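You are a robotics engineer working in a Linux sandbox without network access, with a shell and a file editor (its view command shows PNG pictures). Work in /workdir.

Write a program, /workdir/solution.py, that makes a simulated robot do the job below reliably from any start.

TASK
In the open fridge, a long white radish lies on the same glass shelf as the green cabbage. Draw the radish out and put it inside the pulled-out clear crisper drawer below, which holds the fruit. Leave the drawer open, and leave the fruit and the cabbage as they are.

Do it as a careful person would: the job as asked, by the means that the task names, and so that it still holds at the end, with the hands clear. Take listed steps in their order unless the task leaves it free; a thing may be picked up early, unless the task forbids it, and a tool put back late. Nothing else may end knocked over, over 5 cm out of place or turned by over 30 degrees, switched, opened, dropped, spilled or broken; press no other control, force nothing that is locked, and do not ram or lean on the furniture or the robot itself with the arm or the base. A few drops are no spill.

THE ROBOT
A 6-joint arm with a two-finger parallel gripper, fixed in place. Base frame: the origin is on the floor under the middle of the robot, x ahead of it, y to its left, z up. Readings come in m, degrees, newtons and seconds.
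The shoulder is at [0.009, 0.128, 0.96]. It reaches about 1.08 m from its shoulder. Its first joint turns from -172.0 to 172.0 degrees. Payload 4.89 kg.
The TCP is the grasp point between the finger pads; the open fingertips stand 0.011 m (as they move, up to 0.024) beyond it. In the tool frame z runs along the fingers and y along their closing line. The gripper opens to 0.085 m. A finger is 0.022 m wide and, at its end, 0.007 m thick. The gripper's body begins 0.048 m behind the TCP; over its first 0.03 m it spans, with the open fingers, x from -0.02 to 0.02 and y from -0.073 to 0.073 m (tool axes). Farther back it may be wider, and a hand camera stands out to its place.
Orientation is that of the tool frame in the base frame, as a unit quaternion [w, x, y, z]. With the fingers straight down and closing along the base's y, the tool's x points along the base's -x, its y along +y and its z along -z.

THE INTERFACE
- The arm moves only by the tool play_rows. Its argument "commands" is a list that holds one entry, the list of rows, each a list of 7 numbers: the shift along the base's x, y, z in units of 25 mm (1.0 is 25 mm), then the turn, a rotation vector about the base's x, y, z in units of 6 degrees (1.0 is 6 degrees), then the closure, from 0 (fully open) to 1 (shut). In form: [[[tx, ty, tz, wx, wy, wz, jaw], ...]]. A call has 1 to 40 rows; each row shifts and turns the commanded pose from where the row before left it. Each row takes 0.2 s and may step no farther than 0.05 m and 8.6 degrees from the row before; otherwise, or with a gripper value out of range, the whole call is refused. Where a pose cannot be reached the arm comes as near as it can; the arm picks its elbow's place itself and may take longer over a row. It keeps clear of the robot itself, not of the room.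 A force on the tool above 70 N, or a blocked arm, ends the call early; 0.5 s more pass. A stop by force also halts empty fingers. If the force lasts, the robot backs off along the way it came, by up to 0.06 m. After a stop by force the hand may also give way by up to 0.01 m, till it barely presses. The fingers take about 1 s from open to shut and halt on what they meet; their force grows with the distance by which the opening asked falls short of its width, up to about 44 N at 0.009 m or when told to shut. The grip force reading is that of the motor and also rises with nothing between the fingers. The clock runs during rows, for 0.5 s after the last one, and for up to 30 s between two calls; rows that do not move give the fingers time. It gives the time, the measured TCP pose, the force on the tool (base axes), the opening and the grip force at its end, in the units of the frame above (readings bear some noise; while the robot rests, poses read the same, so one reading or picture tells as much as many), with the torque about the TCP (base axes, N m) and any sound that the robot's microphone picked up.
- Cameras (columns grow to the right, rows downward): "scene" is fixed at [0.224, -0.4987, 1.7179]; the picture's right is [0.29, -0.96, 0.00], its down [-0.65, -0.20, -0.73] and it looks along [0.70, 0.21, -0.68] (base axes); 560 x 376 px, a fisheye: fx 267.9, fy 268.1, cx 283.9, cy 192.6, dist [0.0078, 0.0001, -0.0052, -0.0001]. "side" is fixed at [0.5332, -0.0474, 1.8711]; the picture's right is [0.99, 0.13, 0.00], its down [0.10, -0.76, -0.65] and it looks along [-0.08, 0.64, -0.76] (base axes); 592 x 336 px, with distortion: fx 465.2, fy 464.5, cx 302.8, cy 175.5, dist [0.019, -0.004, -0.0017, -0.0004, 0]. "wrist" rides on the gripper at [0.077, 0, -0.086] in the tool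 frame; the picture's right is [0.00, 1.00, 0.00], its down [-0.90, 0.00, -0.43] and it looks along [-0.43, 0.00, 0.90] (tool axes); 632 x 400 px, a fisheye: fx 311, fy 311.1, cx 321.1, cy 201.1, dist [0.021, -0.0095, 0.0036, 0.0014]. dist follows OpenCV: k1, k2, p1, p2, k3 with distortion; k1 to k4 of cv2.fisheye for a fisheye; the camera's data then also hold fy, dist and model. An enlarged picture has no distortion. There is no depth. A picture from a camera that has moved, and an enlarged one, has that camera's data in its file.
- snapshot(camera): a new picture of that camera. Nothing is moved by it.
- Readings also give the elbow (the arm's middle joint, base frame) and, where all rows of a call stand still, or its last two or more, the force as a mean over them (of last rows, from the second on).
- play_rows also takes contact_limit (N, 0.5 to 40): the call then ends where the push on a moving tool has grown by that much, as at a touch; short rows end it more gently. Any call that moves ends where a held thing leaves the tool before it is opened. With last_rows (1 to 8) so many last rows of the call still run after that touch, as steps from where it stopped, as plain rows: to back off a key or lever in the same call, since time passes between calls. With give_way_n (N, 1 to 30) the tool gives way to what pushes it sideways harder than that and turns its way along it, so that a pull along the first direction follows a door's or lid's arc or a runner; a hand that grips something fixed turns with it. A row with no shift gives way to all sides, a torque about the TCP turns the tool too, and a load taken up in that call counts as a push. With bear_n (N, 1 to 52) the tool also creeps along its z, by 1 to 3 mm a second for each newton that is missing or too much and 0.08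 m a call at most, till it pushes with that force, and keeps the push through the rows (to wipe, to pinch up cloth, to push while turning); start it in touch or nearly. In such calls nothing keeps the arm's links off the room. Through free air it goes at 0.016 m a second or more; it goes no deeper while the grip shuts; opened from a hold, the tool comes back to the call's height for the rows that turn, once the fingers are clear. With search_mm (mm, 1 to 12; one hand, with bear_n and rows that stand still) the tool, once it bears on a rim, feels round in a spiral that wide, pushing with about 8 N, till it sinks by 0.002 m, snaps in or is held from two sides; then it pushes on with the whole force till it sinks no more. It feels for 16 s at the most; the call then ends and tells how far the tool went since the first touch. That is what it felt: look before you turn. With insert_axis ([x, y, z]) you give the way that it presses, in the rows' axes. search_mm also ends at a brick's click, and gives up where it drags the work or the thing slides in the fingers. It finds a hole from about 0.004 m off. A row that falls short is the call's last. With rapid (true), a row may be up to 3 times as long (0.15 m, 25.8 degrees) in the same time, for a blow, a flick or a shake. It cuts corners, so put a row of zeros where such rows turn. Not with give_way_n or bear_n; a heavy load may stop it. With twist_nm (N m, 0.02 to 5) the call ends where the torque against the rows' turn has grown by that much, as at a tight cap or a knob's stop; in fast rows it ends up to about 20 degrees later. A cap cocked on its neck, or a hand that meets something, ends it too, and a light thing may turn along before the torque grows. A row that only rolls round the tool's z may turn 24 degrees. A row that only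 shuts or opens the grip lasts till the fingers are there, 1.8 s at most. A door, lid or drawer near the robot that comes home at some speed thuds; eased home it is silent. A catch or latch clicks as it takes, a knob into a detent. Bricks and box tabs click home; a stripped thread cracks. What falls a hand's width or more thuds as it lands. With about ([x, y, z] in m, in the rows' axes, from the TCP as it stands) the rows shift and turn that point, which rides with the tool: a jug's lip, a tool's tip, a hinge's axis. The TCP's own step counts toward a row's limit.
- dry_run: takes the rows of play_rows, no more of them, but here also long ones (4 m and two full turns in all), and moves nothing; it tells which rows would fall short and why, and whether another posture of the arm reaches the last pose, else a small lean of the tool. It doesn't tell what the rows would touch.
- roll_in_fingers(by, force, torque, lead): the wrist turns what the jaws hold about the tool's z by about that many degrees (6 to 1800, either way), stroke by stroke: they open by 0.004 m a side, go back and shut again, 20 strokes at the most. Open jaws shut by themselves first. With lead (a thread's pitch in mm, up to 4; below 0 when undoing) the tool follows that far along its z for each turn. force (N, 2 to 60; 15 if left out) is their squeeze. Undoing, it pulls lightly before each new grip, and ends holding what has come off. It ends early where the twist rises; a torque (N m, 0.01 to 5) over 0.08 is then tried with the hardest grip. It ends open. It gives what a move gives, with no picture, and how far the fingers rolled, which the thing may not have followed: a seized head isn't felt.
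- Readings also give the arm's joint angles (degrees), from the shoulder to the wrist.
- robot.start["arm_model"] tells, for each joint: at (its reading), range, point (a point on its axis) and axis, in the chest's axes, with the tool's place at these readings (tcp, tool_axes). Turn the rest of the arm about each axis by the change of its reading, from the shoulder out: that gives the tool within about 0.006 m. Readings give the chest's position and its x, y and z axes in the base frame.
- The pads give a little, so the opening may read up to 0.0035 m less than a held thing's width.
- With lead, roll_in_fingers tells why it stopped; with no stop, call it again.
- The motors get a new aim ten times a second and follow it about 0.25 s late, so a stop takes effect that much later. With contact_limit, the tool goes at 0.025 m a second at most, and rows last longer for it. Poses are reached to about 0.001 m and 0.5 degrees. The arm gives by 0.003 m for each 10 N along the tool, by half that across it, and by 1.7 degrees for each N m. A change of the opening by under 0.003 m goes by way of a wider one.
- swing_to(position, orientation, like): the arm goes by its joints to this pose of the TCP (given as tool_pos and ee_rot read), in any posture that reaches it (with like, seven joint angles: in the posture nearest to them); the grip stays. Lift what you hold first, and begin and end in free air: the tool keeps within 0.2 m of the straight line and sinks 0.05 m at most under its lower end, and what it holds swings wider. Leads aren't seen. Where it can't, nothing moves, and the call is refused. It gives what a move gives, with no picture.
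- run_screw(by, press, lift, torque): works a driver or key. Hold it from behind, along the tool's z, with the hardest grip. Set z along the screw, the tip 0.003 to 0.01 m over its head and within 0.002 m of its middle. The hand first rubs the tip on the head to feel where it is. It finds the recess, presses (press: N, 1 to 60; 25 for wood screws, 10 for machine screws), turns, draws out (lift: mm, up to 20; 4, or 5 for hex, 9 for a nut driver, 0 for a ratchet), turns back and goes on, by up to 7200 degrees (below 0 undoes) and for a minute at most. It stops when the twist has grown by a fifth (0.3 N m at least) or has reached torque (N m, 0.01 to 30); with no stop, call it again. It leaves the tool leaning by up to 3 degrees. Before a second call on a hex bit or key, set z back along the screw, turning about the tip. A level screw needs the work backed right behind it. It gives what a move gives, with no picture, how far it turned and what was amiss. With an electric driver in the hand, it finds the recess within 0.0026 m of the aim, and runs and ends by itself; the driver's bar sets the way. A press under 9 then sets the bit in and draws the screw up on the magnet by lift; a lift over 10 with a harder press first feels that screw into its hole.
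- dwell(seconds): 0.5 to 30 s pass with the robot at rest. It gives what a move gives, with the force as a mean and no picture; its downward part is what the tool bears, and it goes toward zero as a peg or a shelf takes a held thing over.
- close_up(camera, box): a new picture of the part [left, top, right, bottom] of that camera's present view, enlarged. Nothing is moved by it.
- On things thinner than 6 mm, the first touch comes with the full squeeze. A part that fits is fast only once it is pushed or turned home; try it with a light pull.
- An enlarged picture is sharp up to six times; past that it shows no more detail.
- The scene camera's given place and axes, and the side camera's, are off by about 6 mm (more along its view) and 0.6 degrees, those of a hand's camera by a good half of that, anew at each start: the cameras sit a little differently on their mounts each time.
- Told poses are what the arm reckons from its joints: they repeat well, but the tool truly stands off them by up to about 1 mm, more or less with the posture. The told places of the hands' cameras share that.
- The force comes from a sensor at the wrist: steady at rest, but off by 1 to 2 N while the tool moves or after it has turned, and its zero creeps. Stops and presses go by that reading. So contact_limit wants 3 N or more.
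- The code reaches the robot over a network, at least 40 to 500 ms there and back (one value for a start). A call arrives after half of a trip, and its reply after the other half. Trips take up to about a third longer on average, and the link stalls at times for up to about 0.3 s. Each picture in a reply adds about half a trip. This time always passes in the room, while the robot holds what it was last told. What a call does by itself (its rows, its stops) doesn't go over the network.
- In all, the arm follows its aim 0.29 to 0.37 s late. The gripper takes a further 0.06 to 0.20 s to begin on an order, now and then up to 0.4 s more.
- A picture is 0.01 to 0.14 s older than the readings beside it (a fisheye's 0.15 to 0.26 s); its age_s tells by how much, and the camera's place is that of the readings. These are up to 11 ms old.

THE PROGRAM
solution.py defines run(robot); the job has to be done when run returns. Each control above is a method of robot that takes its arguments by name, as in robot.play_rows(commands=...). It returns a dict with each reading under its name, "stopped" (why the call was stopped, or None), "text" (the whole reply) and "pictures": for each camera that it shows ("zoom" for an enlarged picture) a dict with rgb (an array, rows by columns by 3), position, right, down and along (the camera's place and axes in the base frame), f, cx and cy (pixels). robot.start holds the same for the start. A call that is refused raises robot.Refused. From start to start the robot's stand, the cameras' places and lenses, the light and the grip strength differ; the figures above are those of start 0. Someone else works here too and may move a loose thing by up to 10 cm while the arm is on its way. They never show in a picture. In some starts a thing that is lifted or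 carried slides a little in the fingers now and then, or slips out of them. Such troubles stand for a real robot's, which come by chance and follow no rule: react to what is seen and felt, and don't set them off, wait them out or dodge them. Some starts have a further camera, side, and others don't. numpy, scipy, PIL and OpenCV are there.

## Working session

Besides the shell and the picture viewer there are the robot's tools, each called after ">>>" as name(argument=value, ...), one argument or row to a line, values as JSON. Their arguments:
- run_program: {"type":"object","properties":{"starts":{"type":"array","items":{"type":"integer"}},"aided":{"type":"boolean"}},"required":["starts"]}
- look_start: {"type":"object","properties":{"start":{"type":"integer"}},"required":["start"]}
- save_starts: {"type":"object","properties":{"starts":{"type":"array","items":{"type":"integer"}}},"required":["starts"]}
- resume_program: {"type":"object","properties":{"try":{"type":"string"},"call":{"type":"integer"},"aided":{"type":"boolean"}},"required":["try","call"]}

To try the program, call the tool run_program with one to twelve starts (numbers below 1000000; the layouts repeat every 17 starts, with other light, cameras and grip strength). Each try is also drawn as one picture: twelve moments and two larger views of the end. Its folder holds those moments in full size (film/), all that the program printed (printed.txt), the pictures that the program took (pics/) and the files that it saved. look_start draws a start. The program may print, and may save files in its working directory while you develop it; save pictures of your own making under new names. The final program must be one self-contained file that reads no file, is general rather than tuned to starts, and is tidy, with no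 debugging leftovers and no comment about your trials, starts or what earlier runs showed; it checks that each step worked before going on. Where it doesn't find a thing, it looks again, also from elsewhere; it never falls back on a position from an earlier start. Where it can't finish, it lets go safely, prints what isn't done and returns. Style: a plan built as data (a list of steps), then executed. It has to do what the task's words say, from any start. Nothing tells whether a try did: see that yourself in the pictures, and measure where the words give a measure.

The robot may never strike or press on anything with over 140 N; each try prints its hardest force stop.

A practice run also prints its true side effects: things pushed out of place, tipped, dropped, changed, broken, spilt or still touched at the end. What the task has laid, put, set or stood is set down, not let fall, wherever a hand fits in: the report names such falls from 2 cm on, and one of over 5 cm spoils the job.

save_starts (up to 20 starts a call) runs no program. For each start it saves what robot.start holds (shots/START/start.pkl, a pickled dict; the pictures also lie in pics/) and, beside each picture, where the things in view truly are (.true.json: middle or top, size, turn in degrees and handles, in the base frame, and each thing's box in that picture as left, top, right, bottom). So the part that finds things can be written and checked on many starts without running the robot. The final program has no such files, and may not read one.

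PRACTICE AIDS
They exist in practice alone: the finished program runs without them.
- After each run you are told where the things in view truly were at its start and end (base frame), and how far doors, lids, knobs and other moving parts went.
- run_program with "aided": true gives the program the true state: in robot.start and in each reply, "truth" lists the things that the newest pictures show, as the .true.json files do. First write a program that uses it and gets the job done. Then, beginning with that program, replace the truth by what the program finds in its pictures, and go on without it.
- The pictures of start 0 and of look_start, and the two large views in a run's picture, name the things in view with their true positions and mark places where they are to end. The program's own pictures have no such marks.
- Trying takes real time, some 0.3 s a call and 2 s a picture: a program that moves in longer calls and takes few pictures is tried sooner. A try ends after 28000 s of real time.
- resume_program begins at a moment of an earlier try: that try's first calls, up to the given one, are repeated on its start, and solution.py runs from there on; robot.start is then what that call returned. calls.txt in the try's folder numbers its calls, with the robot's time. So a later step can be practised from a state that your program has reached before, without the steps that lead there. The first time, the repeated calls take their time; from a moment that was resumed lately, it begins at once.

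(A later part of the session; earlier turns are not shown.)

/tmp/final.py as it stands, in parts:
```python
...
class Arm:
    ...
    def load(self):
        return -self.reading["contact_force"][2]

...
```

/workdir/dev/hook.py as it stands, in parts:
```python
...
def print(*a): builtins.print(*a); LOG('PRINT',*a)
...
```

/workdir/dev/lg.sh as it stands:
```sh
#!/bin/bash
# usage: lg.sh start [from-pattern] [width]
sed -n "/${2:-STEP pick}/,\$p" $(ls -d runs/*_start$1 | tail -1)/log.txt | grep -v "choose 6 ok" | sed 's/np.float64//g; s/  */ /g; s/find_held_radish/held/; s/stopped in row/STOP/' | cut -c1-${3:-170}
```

>>> run_program(
  starts=[202],
  aided=true,
)

```text
start 202: the program ran to its end; ended at 105 s after 87 calls; force stops 0; side effects: none; picture: runs/020_start202/film.png
truly, at the start (base frame, m): white radish middle [0.549, 0.546, 1.198], turned -138.0 degrees; crisper top [0.39, 0.461, 0.989], turned -45.0 degrees; lower right door bin middle [0.397, 0.007, 1.302], turned 72.0 degrees; upper right door bin middle [0.397, 0.007, 1.507], turned 72.0 degrees; right fridge door middle [0.479, 0.01, 1.337], turned to 117.0 degrees (shut 0.0, open 125.0); orange middle [0.36, 0.323, 1.024], turned 95.0 degrees; orange middle [0.311, 0.376, 1.026], turned 27.0 degrees; crisper drawer middle [0.348, 0.419, 1.049], slid to 0.25 (shut 0.0, open 0.25); orange middle [0.418, 0.277, 1.023], turned 165.0 degrees; apple middle [0.259, 0.424, 1.021], turned -25.0 degrees; orange middle [0.186, 0.495, 1.023], turned -45.0 degrees; leaf scrap middle [0.464, 0.418, 0.982], turned -45.0 degrees; cabbage middle [0.648, 0.48, 1.245], turned -45.0 degrees; upper left door bin middle [-0.088, 0.498, 1.432], turned -173.0 degrees
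truly, at the end (base frame, m): white radish middle [0.383, 0.454, 1.026], turned 139.0 degrees; crisper top [0.39, 0.461, 0.989], turned -45.0 degrees; crisper drawer middle [0.348, 0.419, 1.049], slid to 0.25 (shut 0.0, open 0.25); orange middle [0.311, 0.376, 1.026], turned 27.0 degrees; apple middle [0.259, 0.424, 1.021], turned -25.0 degrees; orange middle [0.36, 0.323, 1.024], turned 95.0 degrees; orange middle [0.186, 0.496, 1.023], turned -45.0 degrees; orange middle [0.418, 0.277, 1.023], turned 165.0 degrees; glass shelf middle [0.569, 0.641, 1.367], turned -45.0 degrees; cabbage middle [0.648, 0.48, 1.245], turned -45.0 degrees; leaf scrap middle [0.464, 0.418, 0.982], turned -45.0 degrees; glass shelf middle [0.57, 0.641, 1.495], turned -45.0 degrees; left fridge door middle [-0.07, 0.578, 1.336], turned to 128.0 degrees (shut 0.0, open 130.0); glass shelf middle [0.579, 0.65, 1.159], turned -45.0 degrees; upper left door bin middle [-0.088, 0.498, 1.432], turned -173.0 degrees; thermostat dial middle [0.525, 0.592, 1.63], turned to -22.5 degrees (shut -112.0, open 112.0)
truly, parts that move: right fridge door turns from 0 (shut) to 125 (open) degrees: 117 at the start, 117 to 117 on the way, 117 at the end; crisper drawer slides from 0 (shut) to 250 (open) mm: 250 at the start, 250 to 250 on the way, 250 at the end; left fridge door turns from 0 (shut) to 130 (open) degrees: 128 at the start, 128 to 128 on the way, 128 at the end; upper freezer drawer slides from 0 (shut) to 360 (open) mm: 0 at the start, 0 to 0 on the way, 0 at the end; thermostat dial turns from -112 (shut) to 112 (open) degrees: -22.5 at the start, -22.5 to -22.5 on the way, -22.5 at the end
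Done: the radish lies in the open crisper drawer.
```

```bash
cd /workdir && dev/lg.sh 202 "STEP pick" 170 | head -24; cat > solution.py <<'E'
def run(robot):
    print(robot.start["text"])
E
```

```text
STEP pick the radish up
 choose 32 ok (13, 22, (4.0), ['[ -8. -80. 84.] p57 h-8', '[ 4. 8. 38.] p57 h-8']) 0.1
 t 47.8 2 [ -9. -80. 84.] p57 h-8 F [-0.1 0.8 0.7] w 0.0853 0.1 
 confirm_radish #9 mid [ 5. 20. 38.] head -8 slope 2 hf 176 0.91
 t 53.7 17 [ 2. 10. 39.] p57 h-8 F [-0.1 0. -0.6] w 0.0853 0.0 
 t 55.5 1 [ 3. 9. 39.] p57 h-8 F [ 3.2 -1.6 0.6] w 0.0721 31.5 
 t 57.0 3 [ 2. -0. 52.] p57 h-8 F [ 0.6 -0. -8.9] w 0.0721 31.4 
 TRUE white radish [ 6. 15. 49.] (-139.0, 0)
 held #10 mid [ 4. 11. 46.] head -8 slope 2 hf 184 0.97
STEP carry it over the drawer
 choose 40 ok (12, 4, (2.6), ['[ 2. -0. 52.] p57 h-8', '[ -3. -46. 52.] p57 h-20', '[ -11. -109. 52.] p57 h-53', '[ -11. -115. 52.] p57 h-90']) 1.1
 t 61.8 5 [ -4. -46. 52.] p57 h-20 F [-0.1 -0.2 -7.7] w 0.0721 32.1 
 TRUE white radish [ 3. -31. 49.] (-152.0, 0)
 held #11 mid [ -1. -36. 46.] head -20 slope 3 hf 183 0.97
 t 66.0 9 [ -12. -109. 52.] p57 h-53 F [-1.1 0.7 -6.8] w 0.0721 32.1 
 TRUE white radish [ 2. -101. 49.] (176.0, 0)
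 held #12 mid [ -5. -103. 45.] head -52 slope 2 hf 183 0.97
 t 69.7 10 [ -13. -116. 53.] p57 h-90 F [ 0.5 -0.2 -6.2] w 0.0721 31.7 
 TRUE white radish [ 3. -118. 49.] (139.0, 1)
 held #13 mid [ -3. -115. 44.] head -89 slope 1 hf 181 0.93
STEP lower it into the drawer
 t 73.4 9 [ -14. -117. 3.] p57 h-90 F [-0.8 0.3 -8.4] w 0.0721 31.6 
 TRUE white radish [ 2. -120. -1.] (139.0, 1)
 held #14 mid [ -4. -116. -7.] head -89 slope 0 hf 129 0.92
```

>>> resume_program(
  try="019_start202",
  call=52,
  aided=true,
)

```text
start 202: the program ran to its end; ended at 60 s after 0 calls; force stops 0; side effects: radish is still touched; picture: runs/021_start202/film.png
truly, at the start (base frame, m): white radish middle [0.549, 0.546, 1.198], turned -138.0 degrees; crisper top [0.39, 0.461, 0.989], turned -45.0 degrees; lower right door bin middle [0.397, 0.007, 1.302], turned 72.0 degrees; upper right door bin middle [0.397, 0.007, 1.507], turned 72.0 degrees; right fridge door middle [0.479, 0.01, 1.337], turned to 117.0 degrees (shut 0.0, open 125.0); orange middle [0.36, 0.323, 1.024], turned 95.0 degrees; orange middle [0.311, 0.376, 1.026], turned 27.0 degrees; crisper drawer middle [0.348, 0.419, 1.049], slid to 0.25 (shut 0.0, open 0.25); orange middle [0.418, 0.277, 1.023], turned 165.0 degrees; apple middle [0.259, 0.424, 1.021], turned -25.0 degrees; orange middle [0.186, 0.495, 1.023], turned -45.0 degrees; leaf scrap middle [0.464, 0.418, 0.982], turned -45.0 degrees; cabbage middle [0.648, 0.48, 1.245], turned -45.0 degrees; upper left door bin middle [-0.088, 0.498, 1.432], turned -173.0 degrees
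truly, at the end (base frame, m): white radish middle [0.443, 0.513, 1.209], turned -150.0 degrees; crisper top [0.39, 0.461, 0.989], turned -45.0 degrees; crisper drawer middle [0.348, 0.419, 1.049], slid to 0.25 (shut 0.0, open 0.25); glass shelf middle [0.579, 0.65, 1.159], turned -45.0 degrees; cabbage middle [0.648, 0.48, 1.245], turned -45.0 degrees; leaf scrap middle [0.464, 0.418, 0.982], turned -45.0 degrees; glass shelf middle [0.569, 0.641, 1.367], turned -45.0 degrees; orange middle [0.311, 0.376, 1.026], turned 27.0 degrees; apple middle [0.259, 0.424, 1.021], turned -25.0 degrees; orange middle [0.36, 0.323, 1.024], turned 95.0 degrees; orange middle [0.418, 0.277, 1.023], turned 165.0 degrees; orange middle [0.186, 0.495, 1.023], turned -45.0 degrees; glass shelf middle [0.57, 0.641, 1.495], turned -45.0 degrees; thermostat dial middle [0.525, 0.592, 1.63], turned to -22.5 degrees (shut -112.0, open 112.0)
truly, parts that move: right fridge door turns from 0 (shut) to 125 (open) degrees: 117 at the start, 117 to 117 on the way, 117 at the end; crisper drawer slides from 0 (shut) to 250 (open) mm: 250 at the start, 250 to 250 on the way, 250 at the end; left fridge door turns from 0 (shut) to 130 (open) degrees: 128 at the start, 128 to 128 on the way, 128 at the end; thermostat dial turns from -112 (shut) to 112 (open) degrees: -22.5 at the start, -22.5 to -22.5 on the way, -22.5 at the end
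t: 60.5
tool_pos: [0.4274, 0.5083, 1.2074]
ee_rot: [0.266, -0.216, 0.938, 0.058]
contact_force: [-0.5, 0.5, -7.2]
mean force: [-0.38, 0.15, -7.44]
ft_torque: [-0.17, 0.16, -0.05]
gripper_width: 0.0717
finger_force: 31.1
joint angles: [45.9, 3.2, 0.0, 89.8, 123.0, 100.6, 17.1]
elbow: [0.071, 0.0221, 1.3841]
joints allow a turn about the tool's z of: [150.0, -190.0]
chest position: [0.0001, 0.0002, 0.96]
chest axes: [[1.0, 0.0, -0.0001], [0.0, 1.0, -0.0001], [0.0001, 0.0001, 1.0]]
head pan, tilt: [64.9, 29.7]
```

>>> resume_program(
  try="019_start202",
  call=54,
  aided=true,
)

```text
start 202: the program ran to its end; ended at 63 s after 0 calls; force stops 0; side effects: radish was dropped, not set down; white radish was let fall 11 cm into its place; picture: runs/022_start202/film.png
truly, at the start (base frame, m): white radish middle [0.549, 0.546, 1.198], turned -138.0 degrees; crisper top [0.39, 0.461, 0.989], turned -45.0 degrees; lower right door bin middle [0.397, 0.007, 1.302], turned 72.0 degrees; upper right door bin middle [0.397, 0.007, 1.507], turned 72.0 degrees; right fridge door middle [0.479, 0.01, 1.337], turned to 117.0 degrees (shut 0.0, open 125.0); orange middle [0.36, 0.323, 1.024], turned 95.0 degrees; orange middle [0.311, 0.376, 1.026], turned 27.0 degrees; crisper drawer middle [0.348, 0.419, 1.049], slid to 0.25 (shut 0.0, open 0.25); orange middle [0.418, 0.277, 1.023], turned 165.0 degrees; apple middle [0.259, 0.424, 1.021], turned -25.0 degrees; orange middle [0.186, 0.495, 1.023], turned -45.0 degrees; leaf scrap middle [0.464, 0.418, 0.982], turned -45.0 degrees; cabbage middle [0.648, 0.48, 1.245], turned -45.0 degrees; upper left door bin middle [-0.088, 0.498, 1.432], turned -173.0 degrees
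truly, at the end (base frame, m): white radish middle [0.451, 0.421, 1.022], turned 160.0 degrees; crisper top [0.391, 0.462, 0.989], turned -45.0 degrees; crisper drawer middle [0.349, 0.42, 1.049], slid to 0.2488 (shut 0.0, open 0.25); leaf crumb middle [0.416, 0.5, 0.982], turned -45.0 degrees; leaf crumb middle [0.39, 0.486, 0.982], turned -45.0 degrees; orange middle [0.31, 0.373, 1.026], turned 25.0 degrees; glass shelf middle [0.579, 0.65, 1.159], turned -45.0 degrees; leaf scrap middle [0.464, 0.418, 0.982], turned -45.0 degrees; cabbage middle [0.648, 0.48, 1.245], turned -45.0 degrees; apple middle [0.261, 0.424, 1.02], turned -25.0 degrees; leaf scrap middle [0.306, 0.502, 0.982], turned -45.0 degrees; orange middle [0.361, 0.322, 1.024], turned 98.0 degrees; glass shelf middle [0.569, 0.641, 1.367], turned -45.0 degrees; orange middle [0.419, 0.278, 1.023], turned 165.0 degrees; orange middle [0.187, 0.496, 1.023], turned -45.0 degrees; pale leaf strip middle [0.427, 0.307, 0.93], turned -45.0 degrees
truly, parts that move: right fridge door turns from 0 (shut) to 125 (open) degrees: 117 at the start, 117 to 117 on the way, 117 at the end; crisper drawer slides from 0 (shut) to 250 (open) mm: 250 at the start, 248.8 to 250 on the way, 248.8 at the end; thermostat dial turns from -112 (shut) to 112 (open) degrees: -22.5 at the start, -22.5 to -22.5 on the way, -22.5 at the end
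t: 62.6
tool_pos: [0.4064, 0.4917, 1.2078]
ee_rot: [0.27, -0.087, 0.959, 0.024]
contact_force: [-0.4, -0.4, 0.2]
ft_torque: [0.05, -0.03, 0.02]
gripper_width: 0.0
finger_force: 22.8
joint angles: [49.7, 2.6, 0.0, 89.3, 117.3, 109.4, 34.9]
elbow: [0.0671, 0.019, 1.3849]
joints allow a turn about the tool's z of: [140.0, -210.0]
chest position: [-0.0002, 0.0001, 0.96]
chest axes: [[1.0, 0.0001, 0.0002], [-0.0001, 1.0, 0.0], [-0.0002, 0.0, 1.0]]
head pan, tilt: [64.9, 29.7]
stopped in row 6: the held thing left the tool; the commanded pose is now the measured one
```

```bash
cd /workdir && sed -n 80,120p runs/019_start202/calls.txt | tr '\n' ';'; python - <<'E'
from PIL import Image
import json
ns=('090','097','103','108','111','115','118','122','131')
W,H=420,266
m=Image.new('RGB',(3*W,3*H))
for i,n in enumerate(ns):
    p='runs/019_start202/pics/%s_wrist'%n
    print(n,[round(x,3) for x in json.load(open(p+'.json'))['position']])
    m.paste(Image.open(p+'.png').convert('RGB').resize((W,H)),((i%3)*W,(i//3)*H))
m.save('m.png')
E
```

```text
80 83.0 s dry_run;81 85.4 s play_rows;82 86.3 s play_rows;83 86.3 s snapshot;84 90.3 s play_rows;85 92.1 s play_rows;86 93.4 s play_rows;87 94.2 s play_rows;88 94.3 s snapshot;89 95.5 s dry_run;90 99.4 s play_rows;91 100.3 s play_rows;92 100.3 s snapshot;93 102.7 s play_rows;94 103.6 s play_rows;95 103.6 s snapshot;96 105.2 s play_rows;97 106.0 s play_rows;98 106.1 s snapshot;99 108.4 s play_rows;100 109.2 s play_rows;101 109.3 s snapshot;102 113.4 s play_rows;103 114.2 s play_rows;104 114.3 s snapshot;105 115.7 s play_rows;106 116.8 s play_rows;107 116.8 s dry_run;108 120.7 s play_rows;109 120.8 s dry_run;110 124.7 s play_rows;111 125.5 s play_rows;112 125.5 s snapshot;113 125.7 s dry_run;114 127.3 s play_rows;115 128.2 s play_rows;116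 128.3 s snapshot;117 128.4 s dry_run;118 129.7 s play_rows;119 130.5 s play_rows;120 130.6 s snapshot;090 [0.231, 0.433, 1.323]
097 [0.355, 0.457, 1.175]
103 [0.372, 0.454, 1.11]
108 [0.347, 0.471, 1.161]
111 [0.317, 0.504, 1.161]
115 [0.326, 0.521, 1.16]
118 [0.326, 0.52, 1.123]
122 [0.326, 0.52, 1.096]
131 [0.368, 0.352, 1.371]
```

View /workdir/m.png

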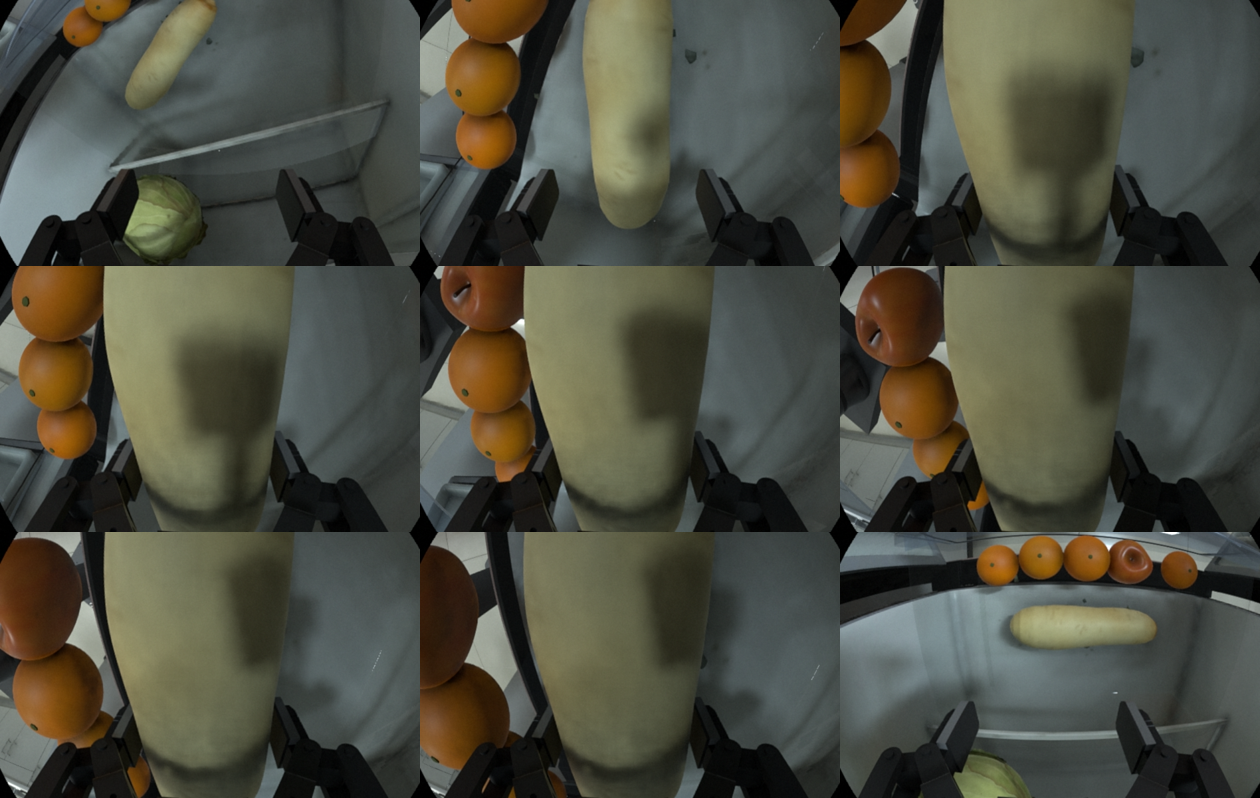

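>>> resume_program(
  try="019_start202",
  call=76,
  aided=true,
)

```text
start 202: the program ran to its end; ended at 82 s after 0 calls; force stops 0; side effects: radish was dropped, not set down; white radish was let fall 11 cm into its place; picture: runs/023_start202/film.png
truly, at the start (base frame, m): white radish middle [0.549, 0.546, 1.198], turned -138.0 degrees; crisper top [0.39, 0.461, 0.989], turned -45.0 degrees; lower right door bin middle [0.397, 0.007, 1.302], turned 72.0 degrees; upper right door bin middle [0.397, 0.007, 1.507], turned 72.0 degrees; right fridge door middle [0.479, 0.01, 1.337], turned to 117.0 degrees (shut 0.0, open 125.0); orange middle [0.36, 0.323, 1.024], turned 95.0 degrees; orange middle [0.311, 0.376, 1.026], turned 27.0 degrees; crisper drawer middle [0.348, 0.419, 1.049], slid to 0.25 (shut 0.0, open 0.25); orange middle [0.418, 0.277, 1.023], turned 165.0 degrees; apple middle [0.259, 0.424, 1.021], turned -25.0 degrees; orange middle [0.186, 0.495, 1.023], turned -45.0 degrees; leaf scrap middle [0.464, 0.418, 0.982], turned -45.0 degrees; cabbage middle [0.648, 0.48, 1.245], turned -45.0 degrees; upper left door bin middle [-0.088, 0.498, 1.432], turned -173.0 degrees
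truly, at the end (base frame, m): white radish middle [0.454, 0.432, 1.021], turned 162.0 degrees; crisper top [0.391, 0.462, 0.989], turned -45.0 degrees; crisper drawer middle [0.349, 0.42, 1.049], slid to 0.2488 (shut 0.0, open 0.25); apple middle [0.261, 0.424, 1.02], turned -25.0 degrees; orange middle [0.31, 0.373, 1.026], turned 25.0 degrees; glass shelf middle [0.569, 0.641, 1.367], turned -45.0 degrees; orange middle [0.187, 0.496, 1.023], turned -45.0 degrees; orange middle [0.361, 0.322, 1.024], turned 98.0 degrees; leaf scrap middle [0.306, 0.502, 0.982], turned -45.0 degrees; cabbage middle [0.648, 0.48, 1.245], turned -45.0 degrees; leaf crumb middle [0.416, 0.5, 0.982], turned -45.0 degrees; glass shelf middle [0.579, 0.65, 1.159], turned -45.0 degrees; leaf scrap middle [0.464, 0.418, 0.982], turned -45.0 degrees; orange middle [0.419, 0.278, 1.023], turned 165.0 degrees; glass shelf middle [0.57, 0.641, 1.495], turned -45.0 degrees; thermostat dial middle [0.525, 0.592, 1.63], turned to -22.5 degrees (shut -112.0, open 112.0)
truly, parts that move: right fridge door turns from 0 (shut) to 125 (open) degrees: 117 at the start, 117 to 117 on the way, 117 at the end; crisper drawer slides from 0 (shut) to 250 (open) mm: 250 at the start, 248.8 to 250 on the way, 248.8 at the end; thermostat dial turns from -112 (shut) to 112 (open) degrees: -22.5 at the start, -22.5 to -22.5 on the way, -22.5 at the end; left fridge door turns from 0 (shut) to 130 (open) degrees: 128 at the start, 128 to 128 on the way, 128 at the end
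t: 81.7
tool_pos: [0.3332, 0.4714, 1.2875]
ee_rot: [0.256, -0.172, 0.95, 0.046]
contact_force: [-0.5, -0.1, 0.6]
mean force: [-0.37, -0.08, 0.79]
ft_torque: [0.01, -0.02, -0.01]
gripper_width: 0.0853
finger_force: 0.1
joint angles: [52.6, -5.2, 0.0, 85.0, 106.1, 105.5, 28.4]
elbow: [0.031, -0.0259, 1.3831]
joints allow a turn about the tool's z of: [140.0, -200.0]
chest position: [0.0, 0.0001, 0.96]
chest axes: [[1.0, 0.0, 0.0], [0.0, 1.0, 0.0], [0.0, 0.0, 1.0]]
head pan, tilt: [64.9, 29.7]
```

```bash
cd /workdir && cat src/*.py > solution.py && cmp solution.py dev/clean_v1.py && echo same
```

```text
same
```

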